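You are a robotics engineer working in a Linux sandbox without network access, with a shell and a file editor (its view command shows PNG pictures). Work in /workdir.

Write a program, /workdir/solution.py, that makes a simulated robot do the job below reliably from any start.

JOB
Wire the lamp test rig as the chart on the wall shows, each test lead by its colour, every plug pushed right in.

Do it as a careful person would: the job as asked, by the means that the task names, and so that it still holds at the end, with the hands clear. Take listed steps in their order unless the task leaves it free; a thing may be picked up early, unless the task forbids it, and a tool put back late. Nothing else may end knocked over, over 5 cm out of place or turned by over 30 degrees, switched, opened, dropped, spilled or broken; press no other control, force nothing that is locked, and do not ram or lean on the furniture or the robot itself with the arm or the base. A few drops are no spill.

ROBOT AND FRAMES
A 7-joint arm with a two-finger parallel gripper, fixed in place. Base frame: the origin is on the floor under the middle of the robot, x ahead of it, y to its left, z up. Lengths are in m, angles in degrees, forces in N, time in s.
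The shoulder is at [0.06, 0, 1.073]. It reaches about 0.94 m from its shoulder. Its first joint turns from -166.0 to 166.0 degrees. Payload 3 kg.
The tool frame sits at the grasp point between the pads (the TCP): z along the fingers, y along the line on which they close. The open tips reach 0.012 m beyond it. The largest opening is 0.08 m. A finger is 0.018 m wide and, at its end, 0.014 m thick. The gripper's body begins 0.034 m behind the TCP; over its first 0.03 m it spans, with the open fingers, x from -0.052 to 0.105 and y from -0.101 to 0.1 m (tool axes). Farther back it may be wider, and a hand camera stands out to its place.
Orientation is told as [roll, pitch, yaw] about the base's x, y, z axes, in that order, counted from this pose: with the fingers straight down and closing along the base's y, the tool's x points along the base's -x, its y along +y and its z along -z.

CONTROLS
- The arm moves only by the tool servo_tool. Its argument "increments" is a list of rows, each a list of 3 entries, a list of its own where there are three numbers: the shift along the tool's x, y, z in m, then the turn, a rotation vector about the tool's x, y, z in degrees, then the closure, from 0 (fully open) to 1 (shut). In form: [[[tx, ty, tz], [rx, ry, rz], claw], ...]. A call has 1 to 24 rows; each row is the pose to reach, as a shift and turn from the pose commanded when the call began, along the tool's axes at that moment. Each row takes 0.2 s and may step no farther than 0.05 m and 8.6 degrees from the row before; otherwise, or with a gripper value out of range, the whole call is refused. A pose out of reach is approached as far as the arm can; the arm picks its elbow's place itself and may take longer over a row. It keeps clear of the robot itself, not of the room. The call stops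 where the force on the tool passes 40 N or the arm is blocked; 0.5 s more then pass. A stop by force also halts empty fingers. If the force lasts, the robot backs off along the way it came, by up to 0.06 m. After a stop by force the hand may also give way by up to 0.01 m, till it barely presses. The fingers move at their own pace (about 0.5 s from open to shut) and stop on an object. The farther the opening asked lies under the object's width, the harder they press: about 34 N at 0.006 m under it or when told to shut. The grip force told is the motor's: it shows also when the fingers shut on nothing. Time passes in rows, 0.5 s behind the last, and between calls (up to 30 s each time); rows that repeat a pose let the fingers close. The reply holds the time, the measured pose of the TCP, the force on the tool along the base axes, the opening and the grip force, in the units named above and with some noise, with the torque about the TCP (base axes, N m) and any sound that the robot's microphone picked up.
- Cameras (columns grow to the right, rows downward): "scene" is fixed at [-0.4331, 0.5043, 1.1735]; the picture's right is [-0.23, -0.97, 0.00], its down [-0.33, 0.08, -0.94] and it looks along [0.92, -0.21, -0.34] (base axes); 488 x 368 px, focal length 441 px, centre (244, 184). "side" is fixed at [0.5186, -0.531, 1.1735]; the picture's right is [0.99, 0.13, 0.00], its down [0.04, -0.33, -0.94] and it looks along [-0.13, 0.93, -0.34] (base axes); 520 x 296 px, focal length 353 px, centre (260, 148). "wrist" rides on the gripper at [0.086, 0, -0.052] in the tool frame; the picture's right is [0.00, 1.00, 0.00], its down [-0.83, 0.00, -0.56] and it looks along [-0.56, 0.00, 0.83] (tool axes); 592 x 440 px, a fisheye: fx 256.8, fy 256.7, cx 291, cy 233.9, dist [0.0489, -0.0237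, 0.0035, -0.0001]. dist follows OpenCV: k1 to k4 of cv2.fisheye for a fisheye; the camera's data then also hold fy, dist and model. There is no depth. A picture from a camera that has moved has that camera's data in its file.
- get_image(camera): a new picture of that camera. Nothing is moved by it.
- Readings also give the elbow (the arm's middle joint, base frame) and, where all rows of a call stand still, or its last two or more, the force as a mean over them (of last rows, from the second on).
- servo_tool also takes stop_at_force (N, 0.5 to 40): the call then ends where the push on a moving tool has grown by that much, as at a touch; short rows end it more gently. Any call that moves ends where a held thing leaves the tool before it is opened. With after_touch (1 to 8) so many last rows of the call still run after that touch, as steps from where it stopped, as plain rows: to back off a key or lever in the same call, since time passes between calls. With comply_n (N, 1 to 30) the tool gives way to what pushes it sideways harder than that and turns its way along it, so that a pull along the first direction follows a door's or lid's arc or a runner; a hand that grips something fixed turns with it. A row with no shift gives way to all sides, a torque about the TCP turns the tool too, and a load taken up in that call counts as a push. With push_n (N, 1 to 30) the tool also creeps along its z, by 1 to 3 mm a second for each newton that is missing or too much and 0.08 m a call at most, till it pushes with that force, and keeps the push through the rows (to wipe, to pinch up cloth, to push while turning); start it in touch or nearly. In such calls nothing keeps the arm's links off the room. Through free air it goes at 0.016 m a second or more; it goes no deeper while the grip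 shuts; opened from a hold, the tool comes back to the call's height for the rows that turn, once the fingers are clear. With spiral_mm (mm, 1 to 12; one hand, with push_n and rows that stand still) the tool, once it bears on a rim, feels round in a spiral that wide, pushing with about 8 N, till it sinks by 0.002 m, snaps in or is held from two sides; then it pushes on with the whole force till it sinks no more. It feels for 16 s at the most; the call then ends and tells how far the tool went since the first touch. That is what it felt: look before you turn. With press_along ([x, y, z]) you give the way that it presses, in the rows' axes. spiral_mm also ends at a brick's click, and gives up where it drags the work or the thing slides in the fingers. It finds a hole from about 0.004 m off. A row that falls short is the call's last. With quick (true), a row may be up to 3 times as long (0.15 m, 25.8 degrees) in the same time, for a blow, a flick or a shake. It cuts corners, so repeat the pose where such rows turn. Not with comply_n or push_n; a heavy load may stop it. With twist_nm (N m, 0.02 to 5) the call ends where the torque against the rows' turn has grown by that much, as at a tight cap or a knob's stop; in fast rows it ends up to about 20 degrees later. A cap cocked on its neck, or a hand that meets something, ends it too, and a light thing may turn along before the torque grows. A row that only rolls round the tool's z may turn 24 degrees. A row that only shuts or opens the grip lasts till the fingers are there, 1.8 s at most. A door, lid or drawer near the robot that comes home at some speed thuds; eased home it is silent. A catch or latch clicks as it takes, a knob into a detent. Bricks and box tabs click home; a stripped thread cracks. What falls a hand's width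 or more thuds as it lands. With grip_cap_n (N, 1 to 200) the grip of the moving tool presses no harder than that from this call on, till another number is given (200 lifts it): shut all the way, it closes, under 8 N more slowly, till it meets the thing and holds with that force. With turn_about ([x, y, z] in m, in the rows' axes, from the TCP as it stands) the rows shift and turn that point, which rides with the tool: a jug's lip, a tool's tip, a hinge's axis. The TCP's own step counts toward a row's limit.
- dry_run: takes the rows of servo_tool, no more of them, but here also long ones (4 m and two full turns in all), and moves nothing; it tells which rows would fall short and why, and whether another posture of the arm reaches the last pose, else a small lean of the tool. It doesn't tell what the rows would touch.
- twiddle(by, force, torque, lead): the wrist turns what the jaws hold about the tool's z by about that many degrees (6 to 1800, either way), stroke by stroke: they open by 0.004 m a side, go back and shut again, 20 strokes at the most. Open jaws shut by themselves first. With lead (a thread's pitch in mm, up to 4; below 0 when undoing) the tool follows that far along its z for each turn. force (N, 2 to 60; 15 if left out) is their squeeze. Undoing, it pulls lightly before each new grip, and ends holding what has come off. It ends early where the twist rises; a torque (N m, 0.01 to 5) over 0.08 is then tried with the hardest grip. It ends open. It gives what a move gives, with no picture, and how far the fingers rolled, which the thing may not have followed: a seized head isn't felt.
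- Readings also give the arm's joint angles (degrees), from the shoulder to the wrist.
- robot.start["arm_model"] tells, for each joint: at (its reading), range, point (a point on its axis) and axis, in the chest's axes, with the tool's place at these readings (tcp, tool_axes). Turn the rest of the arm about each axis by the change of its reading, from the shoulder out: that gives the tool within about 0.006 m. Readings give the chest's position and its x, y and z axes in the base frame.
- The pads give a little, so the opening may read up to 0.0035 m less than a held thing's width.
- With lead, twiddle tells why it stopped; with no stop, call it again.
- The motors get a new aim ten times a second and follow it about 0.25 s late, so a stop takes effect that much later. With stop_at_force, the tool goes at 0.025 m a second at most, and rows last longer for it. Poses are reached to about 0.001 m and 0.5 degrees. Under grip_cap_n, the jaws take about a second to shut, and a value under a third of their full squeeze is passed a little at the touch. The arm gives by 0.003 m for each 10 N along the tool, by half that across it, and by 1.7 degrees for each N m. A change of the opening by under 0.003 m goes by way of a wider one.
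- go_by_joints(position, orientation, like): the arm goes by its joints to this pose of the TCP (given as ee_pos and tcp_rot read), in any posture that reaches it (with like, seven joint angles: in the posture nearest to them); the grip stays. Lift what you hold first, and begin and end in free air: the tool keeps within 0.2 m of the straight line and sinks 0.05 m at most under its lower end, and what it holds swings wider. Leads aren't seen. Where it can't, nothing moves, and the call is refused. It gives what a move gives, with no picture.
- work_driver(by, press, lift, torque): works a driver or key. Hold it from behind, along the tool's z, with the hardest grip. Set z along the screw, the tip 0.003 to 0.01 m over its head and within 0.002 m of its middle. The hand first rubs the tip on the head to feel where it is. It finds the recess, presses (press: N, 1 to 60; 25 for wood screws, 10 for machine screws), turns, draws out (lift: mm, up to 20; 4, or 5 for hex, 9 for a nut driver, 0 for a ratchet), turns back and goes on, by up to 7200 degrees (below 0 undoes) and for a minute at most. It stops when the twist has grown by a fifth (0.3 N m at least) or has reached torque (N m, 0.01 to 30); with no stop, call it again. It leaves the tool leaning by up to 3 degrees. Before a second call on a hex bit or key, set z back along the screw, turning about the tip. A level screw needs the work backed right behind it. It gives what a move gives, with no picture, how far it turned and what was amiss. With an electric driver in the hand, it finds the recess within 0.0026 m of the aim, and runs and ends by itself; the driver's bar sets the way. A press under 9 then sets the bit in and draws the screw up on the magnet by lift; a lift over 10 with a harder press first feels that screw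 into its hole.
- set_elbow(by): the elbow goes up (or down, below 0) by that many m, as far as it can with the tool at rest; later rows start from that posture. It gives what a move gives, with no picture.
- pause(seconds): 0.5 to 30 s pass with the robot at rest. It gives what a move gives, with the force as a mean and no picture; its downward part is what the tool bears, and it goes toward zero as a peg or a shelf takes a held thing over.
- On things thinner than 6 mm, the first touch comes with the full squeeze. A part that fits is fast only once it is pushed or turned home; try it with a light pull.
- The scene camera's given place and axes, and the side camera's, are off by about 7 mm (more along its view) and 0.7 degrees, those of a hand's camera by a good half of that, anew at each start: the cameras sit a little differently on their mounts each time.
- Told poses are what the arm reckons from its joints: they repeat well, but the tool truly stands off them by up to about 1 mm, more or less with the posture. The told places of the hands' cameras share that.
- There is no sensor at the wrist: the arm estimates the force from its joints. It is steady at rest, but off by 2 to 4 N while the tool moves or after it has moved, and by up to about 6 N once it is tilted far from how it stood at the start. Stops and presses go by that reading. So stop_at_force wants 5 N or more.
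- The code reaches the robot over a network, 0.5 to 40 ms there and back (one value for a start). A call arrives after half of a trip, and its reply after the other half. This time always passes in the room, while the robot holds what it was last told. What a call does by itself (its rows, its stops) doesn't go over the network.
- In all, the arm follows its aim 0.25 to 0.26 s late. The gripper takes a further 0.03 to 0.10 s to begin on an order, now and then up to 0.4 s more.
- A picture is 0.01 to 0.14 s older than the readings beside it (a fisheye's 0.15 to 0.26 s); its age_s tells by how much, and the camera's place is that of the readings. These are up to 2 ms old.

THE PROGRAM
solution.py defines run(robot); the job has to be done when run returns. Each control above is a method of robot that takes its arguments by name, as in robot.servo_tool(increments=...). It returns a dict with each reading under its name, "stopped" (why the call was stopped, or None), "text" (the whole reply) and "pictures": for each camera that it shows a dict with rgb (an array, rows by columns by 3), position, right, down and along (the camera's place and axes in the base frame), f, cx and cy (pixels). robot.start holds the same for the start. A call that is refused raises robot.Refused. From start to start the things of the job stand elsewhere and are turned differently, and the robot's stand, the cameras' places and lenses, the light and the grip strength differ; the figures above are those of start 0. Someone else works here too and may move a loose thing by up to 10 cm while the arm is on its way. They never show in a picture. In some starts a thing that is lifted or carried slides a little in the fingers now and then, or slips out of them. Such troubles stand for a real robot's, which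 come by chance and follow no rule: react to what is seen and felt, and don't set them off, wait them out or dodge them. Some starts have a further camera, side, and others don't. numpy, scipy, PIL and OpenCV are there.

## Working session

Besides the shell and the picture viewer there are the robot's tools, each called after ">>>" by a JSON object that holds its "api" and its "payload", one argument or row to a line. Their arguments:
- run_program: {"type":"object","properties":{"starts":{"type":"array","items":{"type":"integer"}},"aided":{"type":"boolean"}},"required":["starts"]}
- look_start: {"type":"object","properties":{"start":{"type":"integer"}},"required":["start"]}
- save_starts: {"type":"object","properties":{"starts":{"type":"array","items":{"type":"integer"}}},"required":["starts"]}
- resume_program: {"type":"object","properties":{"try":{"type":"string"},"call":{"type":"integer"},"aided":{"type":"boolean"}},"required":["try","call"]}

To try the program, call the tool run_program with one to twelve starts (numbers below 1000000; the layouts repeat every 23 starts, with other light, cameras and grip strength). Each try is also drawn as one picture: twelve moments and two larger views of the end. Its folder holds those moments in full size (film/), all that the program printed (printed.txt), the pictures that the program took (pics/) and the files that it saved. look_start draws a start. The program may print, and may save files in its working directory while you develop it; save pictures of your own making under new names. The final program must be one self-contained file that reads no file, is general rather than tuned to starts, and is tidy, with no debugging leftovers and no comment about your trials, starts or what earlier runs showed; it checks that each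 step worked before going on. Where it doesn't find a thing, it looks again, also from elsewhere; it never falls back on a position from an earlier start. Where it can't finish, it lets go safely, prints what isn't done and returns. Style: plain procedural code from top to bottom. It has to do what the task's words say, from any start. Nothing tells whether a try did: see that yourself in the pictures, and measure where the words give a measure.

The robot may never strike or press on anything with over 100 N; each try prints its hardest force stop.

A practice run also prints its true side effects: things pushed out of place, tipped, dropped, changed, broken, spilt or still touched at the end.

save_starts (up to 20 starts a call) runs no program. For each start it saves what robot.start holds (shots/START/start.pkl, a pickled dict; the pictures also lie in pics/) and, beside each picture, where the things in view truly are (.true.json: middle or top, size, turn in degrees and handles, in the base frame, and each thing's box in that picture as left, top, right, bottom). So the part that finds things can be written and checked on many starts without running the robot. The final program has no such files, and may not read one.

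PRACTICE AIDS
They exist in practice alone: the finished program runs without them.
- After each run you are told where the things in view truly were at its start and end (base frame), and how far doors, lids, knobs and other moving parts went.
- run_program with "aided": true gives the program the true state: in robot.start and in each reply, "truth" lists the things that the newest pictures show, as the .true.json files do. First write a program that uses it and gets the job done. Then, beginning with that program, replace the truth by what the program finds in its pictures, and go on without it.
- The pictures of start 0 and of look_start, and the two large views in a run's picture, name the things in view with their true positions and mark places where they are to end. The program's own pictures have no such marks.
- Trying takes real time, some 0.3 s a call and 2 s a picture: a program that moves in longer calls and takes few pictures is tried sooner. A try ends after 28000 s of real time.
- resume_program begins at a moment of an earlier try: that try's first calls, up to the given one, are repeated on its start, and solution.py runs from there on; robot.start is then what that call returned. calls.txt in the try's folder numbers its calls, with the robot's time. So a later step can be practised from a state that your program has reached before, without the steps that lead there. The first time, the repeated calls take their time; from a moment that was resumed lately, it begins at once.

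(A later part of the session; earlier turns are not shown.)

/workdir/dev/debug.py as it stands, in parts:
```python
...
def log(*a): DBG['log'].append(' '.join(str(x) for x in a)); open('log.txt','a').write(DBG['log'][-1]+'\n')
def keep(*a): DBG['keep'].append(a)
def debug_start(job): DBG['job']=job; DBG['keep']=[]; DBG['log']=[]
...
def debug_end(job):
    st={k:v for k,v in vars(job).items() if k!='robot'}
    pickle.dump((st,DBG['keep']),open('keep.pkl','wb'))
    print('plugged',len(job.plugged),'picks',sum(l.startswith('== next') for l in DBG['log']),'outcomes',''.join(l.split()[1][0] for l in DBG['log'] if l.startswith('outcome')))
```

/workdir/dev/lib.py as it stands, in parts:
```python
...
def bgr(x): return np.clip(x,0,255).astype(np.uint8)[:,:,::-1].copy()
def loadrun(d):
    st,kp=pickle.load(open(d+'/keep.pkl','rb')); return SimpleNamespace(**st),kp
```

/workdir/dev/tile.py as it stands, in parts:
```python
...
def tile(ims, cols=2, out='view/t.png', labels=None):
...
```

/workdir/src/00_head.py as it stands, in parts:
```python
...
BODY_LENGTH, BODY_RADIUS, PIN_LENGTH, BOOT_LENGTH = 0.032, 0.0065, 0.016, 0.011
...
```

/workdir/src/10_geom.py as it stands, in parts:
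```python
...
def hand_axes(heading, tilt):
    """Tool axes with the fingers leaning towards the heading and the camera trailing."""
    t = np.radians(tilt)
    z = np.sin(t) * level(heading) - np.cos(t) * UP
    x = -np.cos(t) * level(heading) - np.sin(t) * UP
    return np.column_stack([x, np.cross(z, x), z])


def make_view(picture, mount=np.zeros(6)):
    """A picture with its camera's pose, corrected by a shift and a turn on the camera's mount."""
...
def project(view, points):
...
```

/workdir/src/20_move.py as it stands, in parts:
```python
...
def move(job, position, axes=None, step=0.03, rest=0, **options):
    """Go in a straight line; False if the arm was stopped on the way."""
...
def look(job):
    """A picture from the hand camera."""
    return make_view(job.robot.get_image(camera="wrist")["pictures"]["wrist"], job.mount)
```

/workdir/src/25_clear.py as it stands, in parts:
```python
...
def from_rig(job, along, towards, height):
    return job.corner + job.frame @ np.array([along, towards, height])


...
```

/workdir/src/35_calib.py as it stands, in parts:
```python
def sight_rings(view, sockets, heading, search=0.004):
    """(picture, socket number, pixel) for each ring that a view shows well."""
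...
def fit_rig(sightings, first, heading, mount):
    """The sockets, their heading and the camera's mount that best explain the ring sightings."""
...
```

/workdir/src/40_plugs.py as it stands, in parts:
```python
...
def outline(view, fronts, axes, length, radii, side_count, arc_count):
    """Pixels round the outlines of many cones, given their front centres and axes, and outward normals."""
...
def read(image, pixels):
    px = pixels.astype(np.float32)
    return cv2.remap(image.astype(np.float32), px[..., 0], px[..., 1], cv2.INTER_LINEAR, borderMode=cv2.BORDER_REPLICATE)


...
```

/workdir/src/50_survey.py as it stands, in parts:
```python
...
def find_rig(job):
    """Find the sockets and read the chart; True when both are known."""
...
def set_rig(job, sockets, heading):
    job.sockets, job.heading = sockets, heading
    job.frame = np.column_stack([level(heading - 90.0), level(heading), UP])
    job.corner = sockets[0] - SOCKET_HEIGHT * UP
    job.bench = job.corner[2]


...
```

```bash
cd /workdir && cat src/50_survey.py src/60_pick.py src/70_insert.py src/90_main.py; cat dev/debug.py dev/lib.py build.sh
```

```text
# ---------------------------------------------------------------- the survey

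def locate_meter(job):
    """Roughly the top of the meter, from the first pictures and, if need be, a look round."""
    views = [make_view(p) for p in job.robot.start["pictures"].values()]
    radius, height = np.linalg.norm(tcp(job)[:2]), tcp(job)[2]
    for heading in (heading_of(tcp(job)) + turn for turn in (0.0, 35.0, -35.0, 70.0, -70.0, 0.0)):
        sightings = [(v, px) for v, px in ((v, meter_pixel(v)) for v in views) if px is not None]
        for pair in combinations(sightings, 2):
            point = triangulate(pair)
            sights = [rays(v, px) for v, px in pair]
            misses = [np.linalg.norm(np.cross(point - v.origin, d)) for (v, _), d in zip(pair, sights)]
            if max(misses) < 0.04 and sights[0] @ sights[1] < 0.94:
                return point
        move(job, radius * level(heading) + height * UP, hand_axes(heading, 10.0), step=0.04, rest=2)
        views.insert(0, look(job))
    return None


def find_rig(job):
    """Find the sockets and read the chart; True when both are known."""
    meter = locate_meter(job)
    if meter is None:
        return False
    facing, job.claw = heading_of(meter), 1.0
    for back, right, up, tilt in [(0.27, 0.06, 0.2, 50), (0.22, 0.06, 0.15, 40), (0.25, 0.0, 0.27, 50), (0.3, 0.12, 0.22, 45)]:
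        move(job, meter - back * level(facing) + right * level(facing - 90.0) + up * UP, hand_axes(facing, tilt),
             step=0.04, rest=3)
        view = look(job)
        row = match_socket_row(view)
        if row is None:
            continue
        set_rig(job, *row)
        facing = job.heading
        job.wiring = read_chart(view, *row)
        if job.wiring:
            return True
    return False


def set_rig(job, sockets, heading):
    job.sockets, job.heading = sockets, heading
    job.frame = np.column_stack([level(heading - 90.0), level(heading), UP])
    job.corner = sockets[0] - SOCKET_HEIGHT * UP
    job.bench = job.corner[2]


def calibrate(job):
    """Look at the sockets from many sides, then fit their places and the camera's true place on the hand."""
    sightings, error = [], np.inf
    for along, towards, height, turn, tilt in [
            (0.22, -0.11, 0.21, -30, 15), (0.12, -0.10, 0.17, 25, 0), (0.31, -0.11, 0.18, 0, 30),
            (0.46, -0.10, 0.17, -30, 5), (0.48, -0.11, 0.19, 30, 20), (0.51, -0.08, 0.09, 0, 23),
            (0.38, -0.08, 0.09, 0, 23), (0.22, -0.08, 0.09, 0, 23), (0.05, -0.08, 0.09, 0, 23)]:
        move(job, from_rig(job, along, towards, height), hand_axes(job.heading + turn, tilt), step=0.035, rest=3)
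        sightings += sight_rings(look(job), job.sockets, job.heading, 0.009)
        if len(sightings) >= 4:
            sockets, heading, job.mount, error = fit_rig(sightings, job.sockets[0], job.heading, job.mount)
            set_rig(job, sockets, heading)
    log('calib', len(sightings), job.sockets[0].round(4), round(job.heading, 2), (job.mount * 1000).round(1), round(error, 2))  #DEBUG
    keep('calib', sightings)  #DEBUG
    return len(sightings) >= 20 and error < 1.0


def go_to_overview(job, along=0.31, towards=-0.13, height=0.25):
    job.claw = 1.0
    travel(job, from_rig(job, along, towards, height), hand_axes(job.heading, 0.0), step=0.04, rest=3)


def measure_bench(job):
    """The bench's colour, and its left, right and front edges."""
    go_to_overview(job, towards=-0.16, height=0.3)
    rgb = sample(look(job), plane_grid(job.corner, job.frame[:, 0], job.frame[:, 1], MAP_ALONG, MAP_TOWARDS)) + 6.0
    columns, rows = (MAP_ALONG > 0.05) & (MAP_ALONG < 0.55), (MAP_TOWARDS > -0.17) & (MAP_TOWARDS < -0.04)
    job.bench_rgb = np.median(rgb[rows][:, columns], axis=(0, 1))
    tint = np.log(rgb / job.bench_rgb)
    alike = (np.ptp(tint, axis=2) < 0.14) & (tint[..., 1] > -0.55)
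    across = MAP_ALONG[alike[rows].mean(axis=0) > 0.5]
    deep = MAP_TOWARDS[alike[:, columns].mean(axis=1) > 0.6]
    job.edges = across.min() + 0.008, across.max() - 0.008, deep.min() + 0.003
    log('edges', np.round(job.edges, 3), job.bench_rgb)  #DEBUG


def feel_bench(job):
    """Touch the bench with the fingertips at a clear spot, to know its height exactly."""
    bench = bench_map(job)
    free = (sum(bench.leads.values()) < 0.3) & bench.seen
    room = np.minimum(cv2.distanceTransform(free.astype(np.uint8), cv2.DIST_L2, 3) * CELL, 0.035)
    room -= 0.03 * np.abs(MAP_ALONG - 0.31) + ((MAP_TOWARDS < -0.22) | (MAP_TOWARDS > -0.075))[:, None]
    row, column = np.unravel_index(np.argmax(room), room.shape)
    spot, axes = from_rig(job, MAP_ALONG[column], MAP_TOWARDS[row], 0.0), hand_axes(job.heading, 10.0)
    travel(job, spot + TRAVEL_HEIGHT * UP, axes)
    move(job, spot + 0.024 * UP, axes, step=0.02)
    for _ in range(3):
        move(job, spot + 0.006 * UP, axes, step=0.003, stop_at_force=8.0)
        height = tcp(job)[2] - fingertip_depth(10.0)
        if job.reading["stopped"] and abs(height - job.bench) < 0.003:
            log('bench', round(job.bench, 4), round(height, 4))  #DEBUG
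            job.bench = height
            break
    move(job, spot + TRAVEL_HEIGHT * UP, axes)


def fingertip_depth(tilt):
    """How far the fingers reach below the TCP."""
    return 0.012 * np.cos(np.radians(tilt)) + 0.009 * np.sin(np.radians(tilt))


# ---------------------------------------------------------------- picking a plug up

def clutter_round(job, bench, plug):
    """The places near a plug that other leads or plugs take up."""
    taken = np.max(list(bench.leads.values()), axis=0) > 0.45
    points = bench.cells[taken & (np.linalg.norm(bench.cells - plug.centre, axis=2) < 0.07)]
    own = bench.leads[plug.colour][taken & (np.linalg.norm(bench.cells - plug.centre, axis=2) < 0.07)] > 0.3
    own |= bench.leads["black"][taken & (np.linalg.norm(bench.cells - plug.centre, axis=2) < 0.07)] > 2.0
    aside = np.abs((points - plug.centre) @ level(plug.heading + 90.0))
    along = (points - plug.centre) @ level(plug.heading)
    return points[~((own & (aside < 0.0105)) | ((aside < 0.008) & (np.abs(along) < 0.018)))]


def grasp_at(job, plug, tilt, skew, back):
    """A grasp `back` behind the plug's front, with the hand turned by `skew` from the plug's heading."""
    s = np.radians(abs(skew))
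    position = plug.centre + (0.5 * BODY_LENGTH - back) * level(plug.heading)
    position[2] = job.bench + fingertip_depth(tilt) + 0.0008
    return SimpleNamespace(plug=plug, tilt=tilt, skew=skew, back=back, position=position,
                           axes=hand_axes(plug.heading + skew, tilt),
                           opening=0.013 / abs(np.cos(s)) + 0.022 * abs(np.tan(s)) + 0.007)


def grasp_cost(job, grasp, clutter, others):
    """How awkward a grasp is: 0 for a free one, infinite if the hand would hit something."""
    if clearance(job, grasp.position, grasp.axes, grasp.opening) < 0.003:
        return np.inf
    camera = grasp.position + grasp.axes @ CAMERA
    for other in others:
        along = np.clip((camera - other.centre) @ level(other.heading), -0.02, 0.016)
        if np.linalg.norm(camera - other.centre - along * level(other.heading)) < CAMERA_RADIUS + BODY_RADIUS + 0.001:
            return np.inf
    heading = grasp.plug.heading + grasp.skew
    middle = grasp.position + 0.006 * np.sin(np.radians(grasp.tilt)) * level(heading)
    along, aside = np.abs((clutter - middle) @ level(heading)), np.abs((clutter - middle) @ level(heading + 90.0))
    under_fingers = np.sum((along < 0.011) & (aside < 0.5 * grasp.opening + 0.015)) * (CELL / 0.001) ** 2
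    return min(under_fingers / 10.0, 3.0 + under_fingers / 100.0)


def plan_grasp(job, bench, plug, others):
    """The best grasp from which the plug can go straight into a socket."""
    clutter = clutter_round(job, bench, plug)
    square = np.sign(wrap(job.heading - plug.heading))
    best, best_cost = None, np.inf
    for tilt, skew, back in product((23, 20), (0, 10, 20, 30), (0.026,)):
        grasp = grasp_at(job, plug, tilt, square * skew, back)
        grasp.cost = (23 - tilt) / 10.0 + (skew / 25.0) ** 2
        if grasp.cost < best_cost:
            grasp.cost += grasp_cost(job, grasp, clutter, others)
            if grasp.cost < best_cost:
                best, best_cost = grasp, grasp.cost
    return best


def pick(job, grasp, others):
    """Take a closer look at the plug and grip it; returns where it should sit in the hand, or None."""
    plug = grasp.plug
    job.claw = 1.0 - 0.06 / 0.08
    travel(job, grasp.position + (TRAVEL_HEIGHT - 0.015) * UP, grasp.axes, rest=2)
    bench = bench_map(job)
    near = find_plugs(job, bench, plug.colour, plug.centre, 0.03)
    log('near', [(to_rig(job, p.centre).round(4), round(p.heading, 1), round(p.fit, 2)) for p in near])  #DEBUG
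    check_truth(job, near)  #DEBUG
    keep('near', bench.view, plug, near)  #DEBUG
    if not near or abs(wrap(near[0].heading - plug.heading)) > 20.0:
        return None
    grasp = plan_grasp(job, bench, near[0], others)
    if grasp is None:
        return None
    log('grasp', grasp.tilt, grasp.skew, grasp.back, round(grasp.cost, 2))  #DEBUG
    job.claw = 1.0 - grasp.opening / 0.08
    above = grasp.position + 0.016 * UP
    move(job, above, grasp.axes, step=0.015, rest=1)
    settle(job, above, grasp.axes, 0.0006)
    move(job, grasp.position, grasp.axes, step=0.004, stop_at_force=12.0)
    log('down', (to_rig(job, tcp(job)) - to_rig(job, grasp.position)).round(4), job.reading['contact_force'], job.reading['stopped'])  #DEBUG
    if tcp(job)[2] > grasp.position[2] + 0.0004 and not job.reading["stopped"]:
        move(job, grasp.position, grasp.axes, step=0.004)
    set_opening(job, 0.0)
    log('shut', job.reading['opening'], job.reading['grasp_force'], round(tcp(job)[2] - grasp.position[2], 4))  #DEBUG
    if abs(job.reading["opening"] - HELD_OPENING) > 0.0015:
        let_go(job)
        return None
    axis = tool_axes(job).T @ level(grasp.plug.heading + grasp.skew)
    front = tool_axes(job).T @ ((job.bench + BODY_RADIUS - tcp(job)[2]) * UP) + grasp.back * axis
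    return SimpleNamespace(front=front * (1, 0, 1), axis=unit(axis * (1, 0, 1)))


def let_go(job):
    """Open the fingers a little and rise clear."""
    set_opening(job, max(0.024, job.reading["opening"] + 0.008))
    rise(job)


def rise(job):
    if to_rig(job, tcp(job))[2] < TRAVEL_HEIGHT:
        back = 0.02 if to_rig(job, tcp(job))[1] > -0.04 else 0.0
        along, towards, _ = to_rig(job, tcp(job))
        move(job, from_rig(job, along, towards - back, TRAVEL_HEIGHT + back), step=0.015)


# ---------------------------------------------------------------- plugging in

def holding(job):
    return abs(job.reading["opening"] - HELD_OPENING) < 0.002


def tilt_of(held):
    """The hand's tilt that makes the held plug level."""
    return np.degrees(np.arctan2(held.axis[2], -held.axis[0]))


def gap_of(job, k, held):
    """How far the held plug's body still is from the panel."""
    return (job.sockets[k] - tcp(job) - tool_axes(job) @ held.front) @ job.frame[:, 1]


def nudge(job, distance):
    """Shift the commanded pose towards the panel, keeping the strain that the arm has."""
    shift = tool_axes(job).T @ job.frame[:, 1] * distance
    count = int(np.ceil(abs(distance) / 0.002))
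    return servo(job, [[list(shift * min(n / count, 1.0)), [0, 0, 0], job.claw] for n in range(1, count + 2)])


def push_in(job, k, held):
    """Push the held plug on till it is "home", "blocked" outside the hole, or the hand is "cramped"."""
    inward, start, idle = job.frame[:, 1], tcp(job), force(job)
    room = 0.0
    while room < 0.035 and clearance(job, start + room * inward, tool_axes(job), HELD_OPENING, k) > 0.0015:
        room += 0.0005
    commanded, outcome = 0.0, "blocked"
    for _ in range(20):
        gap, push, gone = gap_of(job, k, held), (idle - force(job)) @ inward, (tcp(job) - start) @ inward
        log('   push', np.round([gap * 1000, push, commanded * 1000, gone * 1000, room * 1000], 1), (to_rig(job, tcp(job) + tool_axes(job) @ held.front) - to_rig(job, job.sockets[k]))[[0, 2]].round(4) * 1000, ((force(job) - idle) @ job.frame)[[0, 2]].round(1))  #DEBUG
        if not holding(job) or (gap > 0.0115 and push > 9.0):
            break
        if push > 19.0 or commanded - gone > 0.012:
            outcome = "home" if gap < 0.0035 else "blocked"
            break
        if gone > room - 0.0008:
            outcome = "cramped"
            break
        step = min(0.005 if push < 4.0 and not 0.0135 < gap < 0.019 else 0.0028, room - gone)
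        nudge(job, step)
        commanded += step
    strain = commanded - (tcp(job) - start) @ inward
    if strain > 0.001:
        nudge(job, -strain)
    return outcome


def regrip_in_socket(job, k, gap):
    """Grip a plug that stands in its socket with the hand leaning far back, clear of the panel."""
    axes = hand_axes(job.heading, 32.0)
    position = job.sockets[k] - (gap + 0.026) * job.frame[:, 1] + 0.006 * UP
    set_opening(job, 0.022)
    move(job, position, axes, step=0.01, rest=1)
    settle(job, position, axes, 0.0005)
    set_opening(job, 0.0)
    return SimpleNamespace(front=axes.T @ (0.026 * job.frame[:, 1] - 0.006 * UP), axis=axes.T @ job.frame[:, 1])


def plug_in(job, k, colour, held):
    """Carry the held plug to a socket and push it home; True if that worked."""
    right, inward = job.frame[:, 0], job.frame[:, 1]
    neighbour = np.argsort(np.abs(ROW - ROW[k]))[1]
    aside = 0.026 * np.sign(ROW[neighbour] - ROW[k])
    rise(job)
    outcome = "blocked"
    for attempt in range(4):
        axes = hand_axes(job.heading, tilt_of(held))
        travel(job, job.sockets[k] - 0.046 * inward + aside * right + 0.022 * UP - axes @ held.front, axes, rest=3)
        held = measure_held_plug(job, colour, held) if holding(job) else None
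        if held is None:
            break
        axes = hand_axes(job.heading, tilt_of(held))
        ready = job.sockets[k] - (PIN_LENGTH + 0.005) * inward - axes @ held.front
        move(job, ready - 0.01 * inward, axes, step=0.015)
        move(job, ready, axes, step=0.005, rest=1)
        settle(job, ready, axes)
        outcome = push_in(job, k, held)
        log('outcome', outcome)  #DEBUG
        if outcome == "cramped":
            held = regrip_in_socket(job, k, gap_of(job, k, held))
            outcome = push_in(job, k, held)
            log('outcome', outcome)  #DEBUG
        if outcome == "home":
            break
        move(job, ready - 0.01 * inward, step=0.004)
    let_go(job)
    return outcome == "home"


# ---------------------------------------------------------------- the job

def open_sockets(job, colour):
    return [k for k in job.wiring[colour] if k not in job.plugged]


def choose_next(job, bench):
    """The grasp and the socket to do next, and all the loose plugs in sight."""
    loose = {c: find_plugs(job, bench, c)[:len(open_sockets(job, c))] for c in COLOURS if open_sockets(job, c)}
    everything = sum(loose.values(), [])
    log('loose', ' '.join(f"{p.colour}({to_rig(job, p.centre)[0]:.3f},{to_rig(job, p.centre)[1]:.3f},{wrap(p.heading - job.heading):.0f},{p.fit:.2f})" for p in everything))  #DEBUG
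    keep('over', bench.view, dict(job.plugged), everything)  #DEBUG
    best, best_cost = None, np.inf
    for colour, plugs in loose.items():
        sockets = open_sockets(job, colour)
        plugs.sort(key=lambda p: to_rig(job, p.centre)[0])
        if len(plugs) == 1:
            sockets.sort(key=lambda k: np.linalg.norm(job.sockets[k] - plugs[0].centre))
        for plug, k in zip(plugs, sockets):
            grasp = plan_grasp(job, bench, plug, [p for p in everything if p is not plug])
            if grasp is not None:
                along, towards, _ = to_rig(job, plug.centre)
                cost = grasp.cost - 5.0 * towards + 3.0 * abs(along - ROW[k]) + 0.3 * len(sockets)
                if cost < best_cost:
                    best, best_cost = (grasp, k), cost
    return best, everything


def inspect(job):
    """Look at every socket that was plugged; returns the gaps of those whose plug stands out."""
    gaps = {}
    for colour, ends in job.wiring.items():
        pass
    job.claw = 1.0
    for along in (0.07, 0.3, 0.5):
        travel(job, from_rig(job, along, -0.045, 0.15), hand_axes(job.heading, 8.0), rest=3)
        view = look(job)
        keep('inspect', view)  #DEBUG
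        for k, colour in list(job.plugged.items()):
            if abs(ROW[k] - along) < 0.105:
                gaps[k] = measure_gap(job, view, k, colour)
    return gaps


def run(robot):
    job = SimpleNamespace(robot=robot, reading=robot.start, claw=0.0, mount=np.zeros(6), plugged={})
    debug_start(job)  #DEBUG
    if not find_rig(job):
        print("Nothing is wired: the rig or its chart was not found.")
        return
    if not calibrate(job):
        print("Nothing is wired: the sockets could not be measured.")
        return
    measure_bench(job)
    feel_bench(job)
    for _ in range(14):
        if len(job.plugged) == 8:
            break
        go_to_overview(job)
        choice, loose = choose_next(job, bench_map(job))
        if choice is None:
            continue
        grasp, k = choice
        log('== next', grasp.plug.colour, SOCKETS[k][0], round(grasp.cost, 2), job.reading['time_s'])  #DEBUG
        held = pick(job, grasp, [p for p in loose if p is not grasp.plug])
        if held is not None and plug_in(job, k, grasp.plug.colour, held):
            job.plugged[k] = grasp.plug.colour
    inspect(job)
    go_to_overview(job)
    debug_end(job)  #DEBUG
import pickle
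DBG={'job':None,'keep':[],'log':[]}
def log(*a): DBG['log'].append(' '.join(str(x) for x in a)); open('log.txt','a').write(DBG['log'][-1]+'\n')
def keep(*a): DBG['keep'].append(a)
def debug_start(job): DBG['job']=job; DBG['keep']=[]; DBG['log']=[]
def check_truth(job,plugs):
    t=job.reading.get('truth')
    if not t: return
    t=t['things'] if isinstance(t,dict) else t
    for p in plugs:
        c=[x for x in t if x['name']==p.colour+' test plug']
        if c:
            x=min(c,key=lambda x:np.linalg.norm(np.array(x['centre'])-p.centre)); e=p.centre+0.008*level(p.heading)-x['centre']
            log('   err along %.1f side %.1f z %.1f yaw %.0f'%(1000*e@level(p.heading),1000*e@level(p.heading+90),1000*e[2],(p.heading-x['yaw'])%180-90))
def debug_end(job):
    st={k:v for k,v in vars(job).items() if k!='robot'}
    pickle.dump((st,DBG['keep']),open('keep.pkl','wb'))
    print('plugged',len(job.plugged),'picks',sum(l.startswith('== next') for l in DBG['log']),'outcomes',''.join(l.split()[1][0] for l in DBG['log'] if l.startswith('outcome')))
import glob,sys,json,pickle,os
sys.path.insert(0,'/workdir/dev')
from tile import tile
exec(''.join(open(f).read() for f in sorted(glob.glob('/workdir/src/[0-9]*.py'))+['/workdir/dev/debug.py']))
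def log(*a): print(*a)
np.set_printoptions(suppress=True,linewidth=160,precision=4)
def loadpic(path):
    path=path.replace('.png','')
    c=json.load(open(path+'.json')); c['rgb']=cv2.imread(path+'.png')[:,:,::-1].copy(); return c
def bgr(x): return np.clip(x,0,255).astype(np.uint8)[:,:,::-1].copy()
def loadrun(d):
    st,kp=pickle.load(open(d+'/keep.pkl','rb')); return SimpleNamespace(**st),kp
#!/bin/bash
cd /workdir
if [ "$1" = final ]; then cat src/[0-9]*.py | grep -v '#DEBUG' > solution.py; else cat src/[0-9]*.py dev/debug.py $1 > solution.py; fi
python3 -c "import ast;ast.parse(open('/workdir/solution.py').read())"
```

```bash
cd /workdir && cat runs/009_start0/log.txt | head -80; ls runs/009_start0 runs/009_start0/pics | head -80; nproc; free -g
```

```text
calib 67 [0.301  0.5961 0.7908] 45.03 [ 2.2  5.3 -5.3 -6.9  4.8 -3.9] 0.46
edges [-0.162  0.567 -0.21 ] [188.125   185.65918 148.75   ]
bench 0.7428 0.7402
loose red(0.022,-0.098,-26,0.61) red(-0.067,-0.043,-21,0.59) black(0.075,-0.063,2,0.75) black(0.249,-0.065,0,0.62) yellow(0.351,-0.147,22,0.81) yellow(0.258,-0.184,23,0.69) blue(0.500,-0.166,-24,0.83)
== next black LAMP - 0.16 30.2
near [(array([ 0.2496, -0.0677,  0.0039]), np.float64(44.6), 0.49)]
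   err along 2.0 side -1.4 z 0.7 yaw -0
grasp 20 0.0 0.026 0.3
down [ 0.0004  0.0001 -0.0003] [1.2, 0.9, 1.1] None
shut 0.0118 34.3 -0.0004
held black [  0.8  -0.9 -22.6  -1.3  -0.4] 0.76
   push [20.9  0.   0.   0.  35. ] [-0.3  0.5] [0. 0.]
   push [15.7  0.1  5.   5.2 35. ] [-0.3 -0.1] [-0.7  1.1]
   push [12.7  1.1  7.8  8.1 35. ] [0.4 0.1] [-0.9  1. ]
   push [ 9.9  5.1 12.8 11.  35. ] [0.5 0.2] [-0.7  1.3]
   push [ 9.8 10.9 15.6 11.1 35. ] [ 0.5 -0.2] [-1.1  2.1]
   push [ 9.1 13.9 18.4 11.8 35. ] [ 0.6 -1.8] [-1.4  0.6]
   push [ 5.7 13.3 21.2 15.2 35. ] [ 0.6 -3.9] [-1.1 -1.9]
   push [ 4.3 16.2 24.  16.7 35. ] [ 0.8 -4.3] [-0.4 -2.8]
   push [ 3.1 18.9 26.8 17.9 35. ] [ 0.8 -5.1] [-1.1 -4.3]
   push [-0.8 18.  29.6 21.7 35. ] [ 1.1 -3.9] [-0.9 -4.8]
   push [-3.2 19.2 32.4 24.1 35. ] [ 1.1 -5. ] [-1.1 -6.1]
outcome home
loose red(0.027,-0.102,-33,0.60) red(-0.059,-0.048,-34,0.58) black(0.081,-0.068,39,0.66) yellow(0.290,-0.164,6,0.78) yellow(0.350,-0.150,28,0.77) blue(0.499,-0.167,-24,0.78)
== next black SUPPLY - 0.0 66.7
near []
loose red(0.027,-0.102,-33,0.59) red(-0.059,-0.048,-33,0.56) black(0.081,-0.068,39,0.67) yellow(0.291,-0.164,6,0.79) yellow(0.351,-0.150,28,0.76) blue(0.499,-0.166,-23,0.79)
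== next black SUPPLY - 0.0 73.5
near []
loose red(0.027,-0.102,-32,0.60) red(-0.059,-0.049,-33,0.56) black(0.081,-0.068,38,0.66) yellow(0.291,-0.164,7,0.79) yellow(0.351,-0.150,28,0.76) blue(0.499,-0.167,-23,0.80)
== next black SUPPLY - 0.0 80.4
near []
loose red(0.026,-0.101,-32,0.60) red(-0.059,-0.048,-33,0.58) black(0.081,-0.068,39,0.67) yellow(0.290,-0.163,6,0.78) yellow(0.350,-0.149,28,0.77) blue(0.498,-0.166,-24,0.81)
== next black SUPPLY - 0.0 87.2
near []
loose red(0.027,-0.102,-32,0.60) red(-0.059,-0.048,-33,0.56) black(0.081,-0.068,39,0.68) yellow(0.290,-0.164,6,0.78) yellow(0.350,-0.149,28,0.76) blue(0.499,-0.166,-24,0.78)
== next black SUPPLY - 0.0 94.1
near []
loose red(0.027,-0.102,-32,0.60) red(-0.059,-0.049,-32,0.57) black(0.081,-0.069,38,0.66) yellow(0.291,-0.164,7,0.78) yellow(0.351,-0.150,28,0.76) blue(0.499,-0.167,-23,0.81)
== next black SUPPLY - 0.0 101.0
near []
loose red(0.026,-0.102,-32,0.59) red(-0.059,-0.049,-33,0.57) black(0.081,-0.068,39,0.66) yellow(0.290,-0.164,7,0.78) yellow(0.351,-0.150,28,0.76) blue(0.499,-0.167,-24,0.79)
== next black SUPPLY - 0.0 107.8
near []
loose red(0.027,-0.102,-32,0.60) red(-0.059,-0.048,-33,0.57) black(0.081,-0.068,39,0.65) yellow(0.290,-0.164,7,0.79) yellow(0.350,-0.150,28,0.75) blue(0.499,-0.166,-23,0.78)
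== next black SUPPLY - 0.0 114.6
near []
loose red(0.027,-0.102,-33,0.60) red(-0.059,-0.049,-33,0.58) black(0.081,-0.068,39,0.64) yellow(0.291,-0.164,6,0.78) yellow(0.351,-0.150,28,0.76) blue(0.499,-0.167,-23,0.79)
== next black SUPPLY - 0.0 121.4
near []
loose red(0.027,-0.102,-32,0.60) red(-0.059,-0.048,-33,0.57) black(0.081,-0.068,39,0.62) yellow(0.290,-0.164,6,0.78) yellow(0.350,-0.149,28,0.75) blue(0.499,-0.166,-23,0.80)
== next black SUPPLY - 0.0 128.4
near []
loose red(0.027,-0.102,-33,0.59) red(-0.058,-0.048,-33,0.56) black(0.081,-0.068,39,0.64) yellow(0.291,-0.164,6,0.78) yellow(0.350,-0.149,28,0.75) blue(0.499,-0.167,-24,0.80)
== next black SUPPLY - 0.0 135.3
near []
loose red(0.027,-0.102,-32,0.59) red(-0.058,-0.049,-33,0.57) black(0.081,-0.069,39,0.64) yellow(0.291,-0.164,6,0.78) yellow(0.351,-0.150,28,0.75) blue(0.499,-0.167,-23,0.79)
== next black SUPPLY - 0.0 142.2
near []
loose red(0.027,-0.102,-32,0.60) red(-0.058,-0.048,-33,0.57) black(0.081,-0.068,40,0.64) yellow(0.291,-0.164,6,0.78) yellow(0.351,-0.150,28,0.75) blue(0.499,-0.166,-24,0.79)
== next black SUPPLY - 0.0 149.2
near []
gap 5 black [-1.9 -0.5  0.1  2.2] 0.28
runs/009_start0:
calls.txt
film
film.png
keep.pkl
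log.txt
pics
printed.txt
solution.py

runs/009_start0/pics:
000_scene.json
000_scene.png
000_side.json
000_side.png
000_wrist.json
000_wrist.png
002_wrist.json
002_wrist.png
005_wrist.json
005_wrist.png
007_wrist.json
007_wrist.png
009_wrist.json
009_wrist.png
011_wrist.json
011_wrist.png
014_wrist.json
014_wrist.png
016_wrist.json
016_wrist.png
018_wrist.json
018_wrist.png
021_wrist.json
021_wrist.png
023_wrist.json
023_wrist.png
025_wrist.json
025_wrist.png
026_wrist.json
026_wrist.png
034_wrist.json
034_wrist.png
036_wrist.json
036_wrist.png
043_wrist.json
043_wrist.png
069_wrist.json
069_wrist.png
071_wrist.json
071_wrist.png
074_wrist.json
074_wrist.png
076_wrist.json
076_wrist.png
079_wrist.json
079_wrist.png
081_wrist.json
081_wrist.png
084_wrist.json
084_wrist.png
086_wrist.json
086_wrist.png
089_wrist.json
089_wrist.png
091_wrist.json
091_wrist.png
094_wrist.json
094_wrist.png
096_wrist.json
096_wrist.png
099_wrist.json
099_wrist.png
101_wrist.json
101_wrist.png
104_wrist.json
104_wrist.png
106_wrist.json
106_wrist.png
109_wrist.json
2
               total        used        free      shared  buff/cache   available
Mem:               3           0           3           0           0           3
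Swap:              0           0           0
```

View /workdir/start0/pics/000_scene.png

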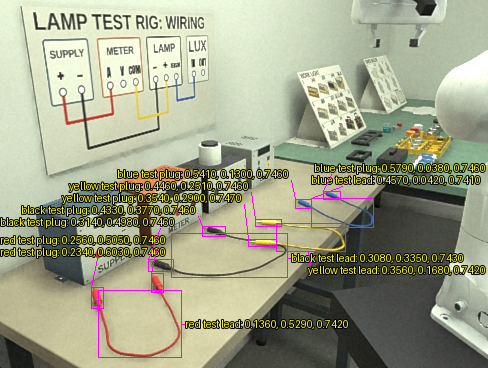

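```bash
cd /workdir && cat dev/tile.py && python3 dev/tile.py 2 runs/009_start0/pics/025_wrist.png runs/009_start0/pics/036_wrist.png runs/009_start0/pics/043_wrist.png runs/009_start0/pics/074_wrist.png; head -75 runs/009_start0/calls.txt | cut -c1-150 | sed -n 24,50p
```

```text
import sys, cv2, numpy as np
def tile(ims, cols=2, out='view/t.png', labels=None):
    h=max(i.shape[0] for i in ims); w=max(i.shape[1] for i in ims)
    rows=(len(ims)+cols-1)//cols
    o=np.zeros((rows*h,cols*w,3),np.uint8)
    for k,i in enumerate(ims):
        i=i.copy()
        if labels: cv2.putText(i,str(labels[k]),(4,14),0,0.5,(0,0,255),1)
        o[k//cols*h:k//cols*h+i.shape[0],k%cols*w:k%cols*w+i.shape[1]]=i
    cv2.imwrite(out,o)
if __name__=='__main__':
    cols=int(sys.argv[1]); fs=sys.argv[2:]
    tile([cv2.rotate(cv2.imread(f),cv2.ROTATE_180) if 'wrist' in f else cv2.imread(f) for f in fs],cols,labels=[f.split('/')[-1] for f in fs])
24 24.5 s servo_tool
25 25.6 s servo_tool
26 27.6 s servo_tool
27 28.9 s servo_tool
28 30.2 s servo_tool
29 30.2 s get_image
30 33.1 s servo_tool
31 33.1 s get_image
32 34.9 s servo_tool
33 36.4 s servo_tool
34 37.5 s servo_tool
35 39.0 s servo_tool
36 41.1 s servo_tool
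37 41.1 s get_image
38 42.5 s servo_tool
39 43.6 s servo_tool
40 44.5 s servo_tool
41 45.4 s servo_tool
42 46.3 s servo_tool
43 47.3 s servo_tool
44 48.6 s servo_tool
45 49.7 s servo_tool
46 51.0 s servo_tool
47 52.1 s servo_tool
48 53.2 s servo_tool
49 54.4 s servo_tool
50 55.5 s servo_tool
```

View /workdir/view/t.png

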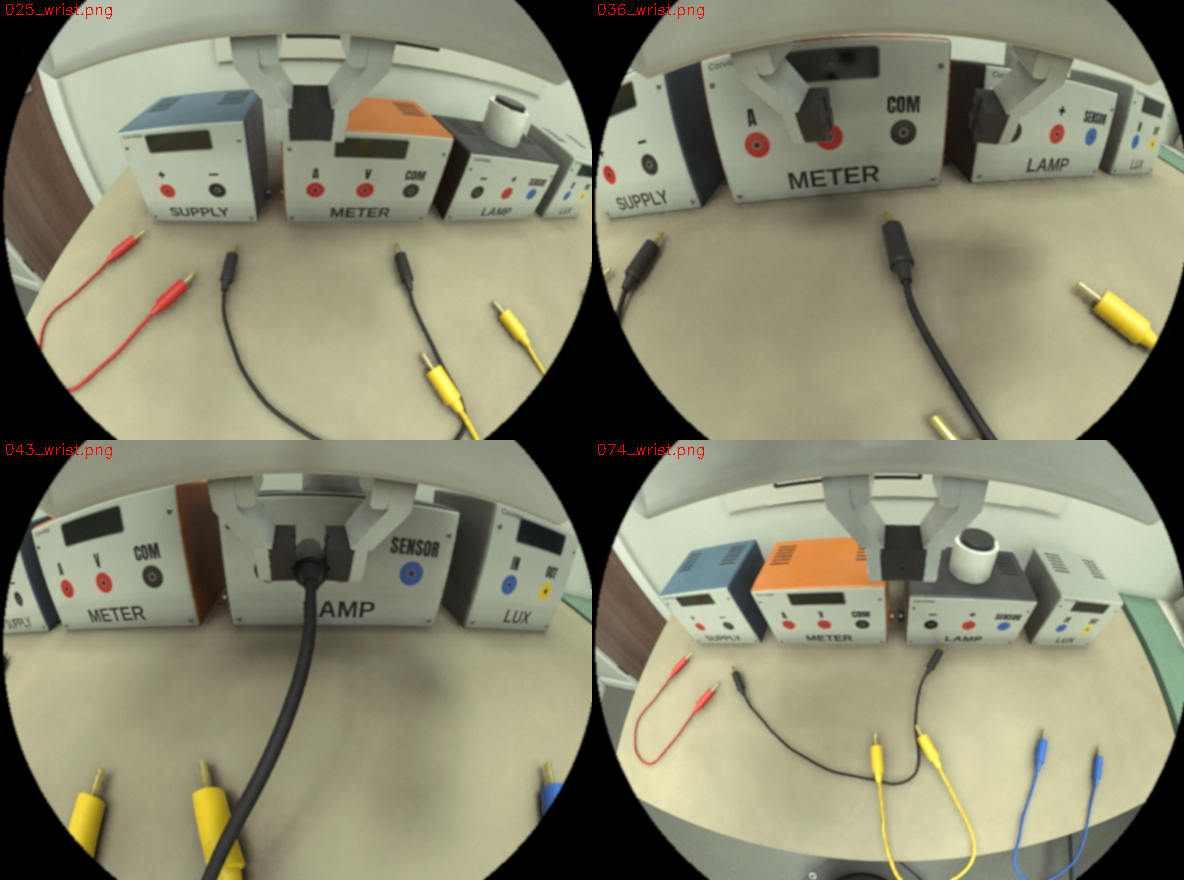

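```bash
cd /workdir && cat > /tmp/a.py <<'E'
exec(open('dev/lib.py').read())
job,kp=loadrun('runs/009_start0')
h=[k for k in kp if k[0]=='held'][0]
_,view,colour,origin,axes,guess,front,pointing=h
print(guess,front,pointing)
im=bgr(view.rgb*1.8)
c=project(view,origin+axes@(guess.front-0.016*guess.axis))
x0,y0=int(c[0])-60,int(c[1])-60
S=6
def crop(im): return cv2.resize(im[y0:y0+120,x0:x0+120],None,fx=S,fy=S,interpolation=cv2.INTER_CUBIC)
a=crop(im); b=a.copy()
for f,p,col in ((guess.front,guess.axis,(0,255,0)),(front,pointing,(0,0,255))):
    px,_=outline(view,(origin+axes@f)[None],(axes@p)[None],BODY_LENGTH,(BODY_RADIUS,)*2,6,14)
    for q in px[0]: cv2.circle(b,(int((q[0]-x0+.5)*S),int((q[1]-y0+.5)*S)),2,col,-1)
tile([cv2.rotate(i,cv2.ROTATE_180) for i in (a,b)],2)
E
python3 /tmp/a.py
```

```text
namespace(front=array([-0.0217, -0.    ,  0.0166]), axis=array([-0.9409, -0.    ,  0.3387])) [-0.0172 -0.0015  0.0258] [-0.7382 -0.0058  0.6746]
```

View /workdir/view/t.png

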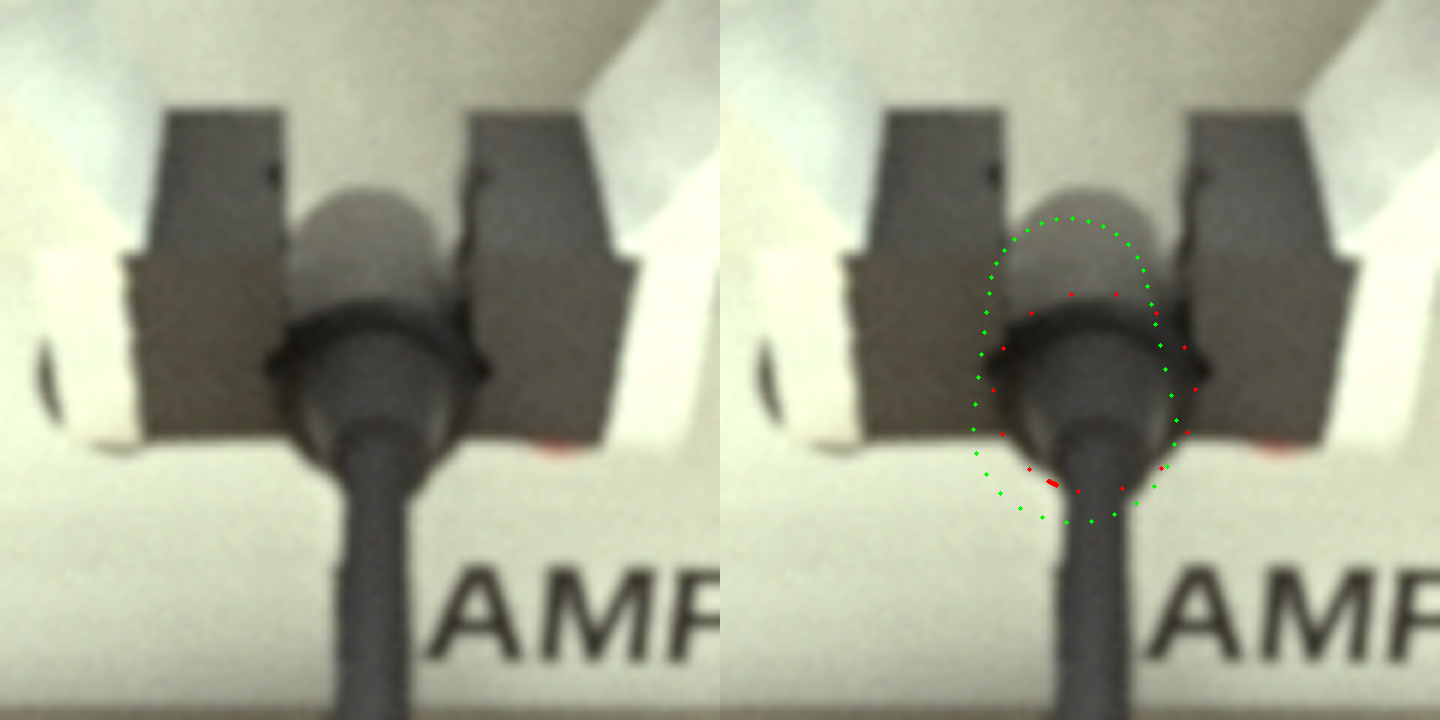

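```bash
cd /workdir && cat > /tmp/a.py <<'E'
exec(open('dev/lib.py').read())
job,kp=loadrun('runs/009_start0')
S=[k for k in kp if k[0]=='calib'][0][1]
pics=list({id(p):p for p,_,_ in S}.values())
def show(S):
    so,h,m,e=fit_rig(S,job.sockets[0],45,np.zeros(6))
    print(so[0],round(h,2),(m*1000).round(1),round(e,2))
    return so,h,m
so,h,m=show(S)
for i,p in enumerate(pics):
    v=make_view(p,m)
    print(i,' '.join(f"{k}:{np.round(project(v,so[k])-px,1)}" for q,k,px in S if q is p))
for sel in ([0,1,2,3,4],[0,1,2,3,4,6,7],[0,1,2,3,4,5],[0,1,2,3,4,8],[1,2,3,6]):
    print(sel,end=' '); show([s for s in S if any(s[0] is pics[i] for i in sel)])
E
python3 /tmp/a.py; cat dev/exp3.py | head -40
```

```text
[0.301  0.5961 0.7908] 45.03 [ 2.2  5.3 -5.3 -6.9  4.8 -3.9] 0.46
0 0:[-0.  -0.1] 1:[-0.  -0.2] 2:[ 0.2 -0.2] 3:[ 0.2 -0.2] 4:[ 0.2 -0.2] 5:[ 0.2 -0.2] 6:[ 0.2 -0.1] 7:[ 0.1 -0.1]
1 0:[-0.  -0.2] 1:[-0.1 -0.2] 2:[ 0.  -0.1] 3:[ 0.1 -0.1] 4:[ 0.1 -0.1] 5:[ 0.2 -0.1] 6:[ 0.2 -0. ] 7:[0.2 0. ]
2 0:[0.1 0. ] 1:[0. 0.] 2:[0.1 0.1] 3:[0.1 0. ] 4:[0.1 0.2] 5:[-0.   0.1] 6:[-0.1  0.2] 7:[-0.1  0.2] 8:[-0.2  0.3] 9:[-0.1  0.3]
3 2:[-0.3  0.4] 3:[-0.4  0.4] 4:[-0.5  0.5] 5:[-0.6  0.5] 6:[-0.7  0.4] 7:[-0.7  0.4] 8:[-0.7  0.4] 9:[-0.8  0.4]
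4 2:[0.7 0. ] 3:[0.9 0. ] 4:[ 1.1 -0.2] 5:[ 1.5 -0.1] 6:[ 1.6 -0.1] 7:[ 1.6 -0.1] 8:[ 1.3 -0.2] 9:[ 1.1 -0.2]
5 4:[-0.1  0.2] 5:[-0.   0.2] 6:[0.1 0.3] 7:[0.1 0.3] 8:[0.1 0.3] 9:[0.3 0.3]
6 2:[-0.7 -0.5] 3:[-0.8 -0.5] 4:[-0.9 -0.5] 5:[-1.2 -0.5] 6:[-1.1 -0.5] 7:[-1.1 -0.4] 8:[-1.  -0.4] 9:[-0.8 -0.4]
7 0:[ 0. -0.] 1:[0. 0.] 2:[0.2 0.1] 4:[0.1 0.1] 5:[-0.1  0.1] 6:[-0.1  0. ] 7:[-0.2  0.1]
8 0:[ 0.3 -0.2] 2:[0.2 0. ] 3:[0.2 0.1] 4:[0.1 0.1]
[0, 1, 2, 3, 4] [0.3014 0.5971 0.7906] 44.99 [ 3.1  6.6 -4.6 -3.   3.9 -4.3] 0.43
[0, 1, 2, 3, 4, 6, 7] [0.3007 0.5954 0.7917] 45.13 [ 1.3  5.4 -5.9 -9.1  6.7 -4.7] 0.48
[0, 1, 2, 3, 4, 5] [0.3013 0.5967 0.7907] 45.01 [ 2.6  6.4 -4.8 -3.9  4.8 -4.2] 0.41
[0, 1, 2, 3, 4, 8] [0.3014 0.5972 0.7902] 44.95 [ 3.2  5.9 -4.5 -4.1  3.9 -3.8] 0.42
[1, 2, 3, 6] [0.3009 0.5948 0.7927] 45.04 [  0.5   5.3  -7.  -12.1   5.9  -3.4] 0.34
def run(robot):
    job=SimpleNamespace(robot=robot,reading=robot.start,claw=0.0,mount=np.zeros(6))
    survey(job)
    h=job.heading; d=level(h); r=level(h-90)
    c=np.array([0.256,0.505,0.7465]); a=level(13); T=22
    A=hand_axes(13,T)
    g=c+0.008*a-0.026*a+0.009*UP
    set_opening(job,0.03)
    move(job,g+0.03*UP,A,rest=2); settle(job,g+0.03*UP,A); look(job); show(job)
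    move(job,g,A,step=0.005,rest=2); look(job); show(job,g)
    set_opening(job,0.0); show(job); look(job)
    move(job,g+0.04*UP,A,step=0.01,rest=2); show(job); look(job)
    S=job.sockets[2].copy(); S[2]=0.790; A=hand_axes(h,T)
    home=S-0.026*d+0.009*UP
    move(job,home-0.035*d,A,rest=2); look(job)
    def rel(tag):
        q=tcp(job)-home; F=force(job); print(tag,'pos',(np.array([q@d,q@r,q[2]])*1000).round(1),'F',np.array([F@d,F@r,F[2]]).round(1),job.reading['tcp_rot'],job.reading['stopped'] or '', job.reading.get('sound',''))
    for off in [(0.003,0),(0.002,0),(0,0.002),(0,-0.002),(-0.002,0),(0,0)]:
        p=home-0.020*d+off[0]*r+off[1]*UP
        move(job,p,A,rest=2); settle(job,p,A); look(job); rel(off)
        for k in range(14):
            servo(job,[[list(tool_axes(job).T@d*0.002),[0,0,0],1.0]]*2)
            if k>0: rel('  ')
            if force(job)@d<-(9 if off!=(0,0) else 25) or (off!=(0,0) and (tcp(job)-home)@d>-0.009): break
        look(job)
        if off!=(0,0):
            move(job,tcp(job)-0.012*d,step=0.003); rel('back')
    print(job.reading['text'])
    for k in range(12):
        servo(job,[[list(tool_axes(job).T@d*-0.002),[0,0,0],1.0]]*2); rel('pull')
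        if (tcp(job)-home)@d<-0.007: break
    set_opening(job,0.03); show(job); look(job); robot.pause(seconds=3); look(job)
    move(job,tcp(job)+0.04*UP-0.02*d,rest=2); look(job)
    move(job,tcp(job)+0.08*UP-0.04*d,rest=2); look(job)
```

```bash
cd /workdir && cat > dev/exp4.py <<'E'
def run(robot):
    job = SimpleNamespace(robot=robot, reading=robot.start, claw=0.0, mount=np.zeros(6), plugged={})
    debug_start(job)
    find_rig(job)
    S=[];S2=[]
    for along, towards, height, turn, tilt in [
            (0.22, -0.11, 0.21, -30, 15), (0.12, -0.10, 0.17, 25, 0), (0.31, -0.11, 0.18, 0, 30),
            (0.46, -0.10, 0.17, -30, 5), (0.48, -0.11, 0.19, 30, 20), (0.51, -0.08, 0.09, 0, 23),
            (0.38, -0.08, 0.09, 0, 23), (0.22, -0.08, 0.09, 0, 23), (0.05, -0.08, 0.09, 0, 23),
            (0.22, -0.08, 0.09, 0, 23), (0.38, -0.08, 0.09, 0, 23), (0.51, -0.08, 0.09, 0, 23)]:
        move(job, from_rig(job, along, towards, height), hand_axes(job.heading + turn, tilt), step=0.035, rest=3)
        v=look(job); a=sight_rings(v, job.sockets, job.heading, 0.009); r0=job.reading
        job.reading=robot.pause(seconds=1.0)
        w=look(job); b=sight_rings(w, job.sockets, job.heading, 0.009)
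        S+=a; S2+=b
        d=[pa-pb for _,ka,pa in a for _,kb,pb in b if ka==kb]
        log(len(a),len(b),np.mean(d,axis=0).round(2),((v.origin-w.origin)*1000).round(2),np.round(np.array(r0['tcp_rot'])-job.reading['tcp_rot'],2),v.picture.get('age_s'),job.reading['joint_angles'] if 'joint_angles' in job.reading else job.reading.keys())
        sockets, heading, job.mount, error = fit_rig(S2, job.sockets[0], job.heading, job.mount)
        set_rig(job, sockets, heading)
    keep('calib',S,S2)
    debug_end(job)
E
./build.sh dev/exp4.py
```

```text
(no output)
```

>>> {"api": "run_program", "payload": {
  "starts": [0,16],
  "aided": true
}}

```text
start 0: the program ran to its end; ended at 47 s after 50 calls; force stops 0; side effects: none; picture: runs/010_start0/film.png
truly, at the start (base frame, m): red test lead middle [0.136, 0.529, 0.742]; red test plug middle [0.234, 0.603, 0.746], turned -77.0 degrees; red test plug middle [0.256, 0.505, 0.746], turned -77.0 degrees; black test lead middle [0.308, 0.335, 0.743]; black test plug middle [0.314, 0.498, 0.746], turned -45.0 degrees; black test plug middle [0.433, 0.377, 0.746], turned -45.0 degrees; yellow test lead middle [0.356, 0.168, 0.742]; yellow test plug middle [0.354, 0.29, 0.747], turned -23.0 degrees; yellow test plug middle [0.446, 0.251, 0.746], turned -23.0 degrees; blue test lead middle [0.457, 0.042, 0.741]; blue test plug middle [0.541, 0.13, 0.746], turned -68.0 degrees; blue test plug middle [0.579, 0.038, 0.746], turned -68.0 degrees
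truly, at the end (base frame, m): red test lead middle [0.136, 0.529, 0.742]; red test plug middle [0.234, 0.603, 0.746], turned -77.0 degrees; red test plug middle [0.256, 0.505, 0.746], turned -77.0 degrees; black test lead middle [0.308, 0.335, 0.743]; black test plug middle [0.314, 0.498, 0.746], turned -45.0 degrees; black test plug middle [0.433, 0.377, 0.746], turned -45.0 degrees; yellow test lead middle [0.356, 0.168, 0.742]; yellow test plug middle [0.354, 0.29, 0.747], turned -23.0 degrees; yellow test plug middle [0.446, 0.251, 0.746], turned -23.0 degrees; blue test lead middle [0.457, 0.042, 0.741]; blue test plug middle [0.541, 0.13, 0.746], turned -68.0 degrees; blue test plug middle [0.579, 0.038, 0.746], turned -68.0 degrees
plugged 0 picks 0 outcomes

start 16: the program ran to its end; ended at 54 s after 50 calls; force stops 0; side effects: none; picture: runs/010_start16/film.png
truly, at the start (base frame, m): red test lead middle [0.37, 0.269, 0.741]; red test plug middle [0.412, 0.383, 0.746], turned -44.0 degrees; red test plug middle [0.483, 0.314, 0.746], turned -44.0 degrees; black test lead middle [0.401, 0.366, 0.743]; black test plug middle [0.434, 0.506, 0.746], turned -44.0 degrees; black test plug middle [0.556, 0.388, 0.746], turned -44.0 degrees; yellow test lead middle [0.565, 0.141, 0.742]; yellow test plug middle [0.626, 0.247, 0.746], turned -54.0 degrees; yellow test plug middle [0.685, 0.166, 0.746], turned -54.0 degrees; blue test lead middle [0.745, 0.027, 0.742]; blue test plug middle [0.757, 0.149, 0.746], turned -30.0 degrees; blue test plug middle [0.843, 0.099, 0.746], turned -30.0 degrees
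truly, at the end (base frame, m): red test lead middle [0.37, 0.269, 0.741]; red test plug middle [0.412, 0.383, 0.746], turned -44.0 degrees; red test plug middle [0.483, 0.314, 0.746], turned -44.0 degrees; black test lead middle [0.401, 0.366, 0.743]; black test plug middle [0.434, 0.506, 0.746], turned -44.0 degrees; black test plug middle [0.556, 0.388, 0.746], turned -44.0 degrees; yellow test lead middle [0.565, 0.141, 0.742]; yellow test plug middle [0.626, 0.247, 0.746], turned -54.0 degrees; yellow test plug middle [0.685, 0.166, 0.746], turned -54.0 degrees; blue test lead middle [0.745, 0.027, 0.742]; blue test plug middle [0.757, 0.149, 0.746], turned -30.0 degrees; blue test plug middle [0.843, 0.099, 0.746], turned -30.0 degrees
plugged 0 picks 0 outcomes
```

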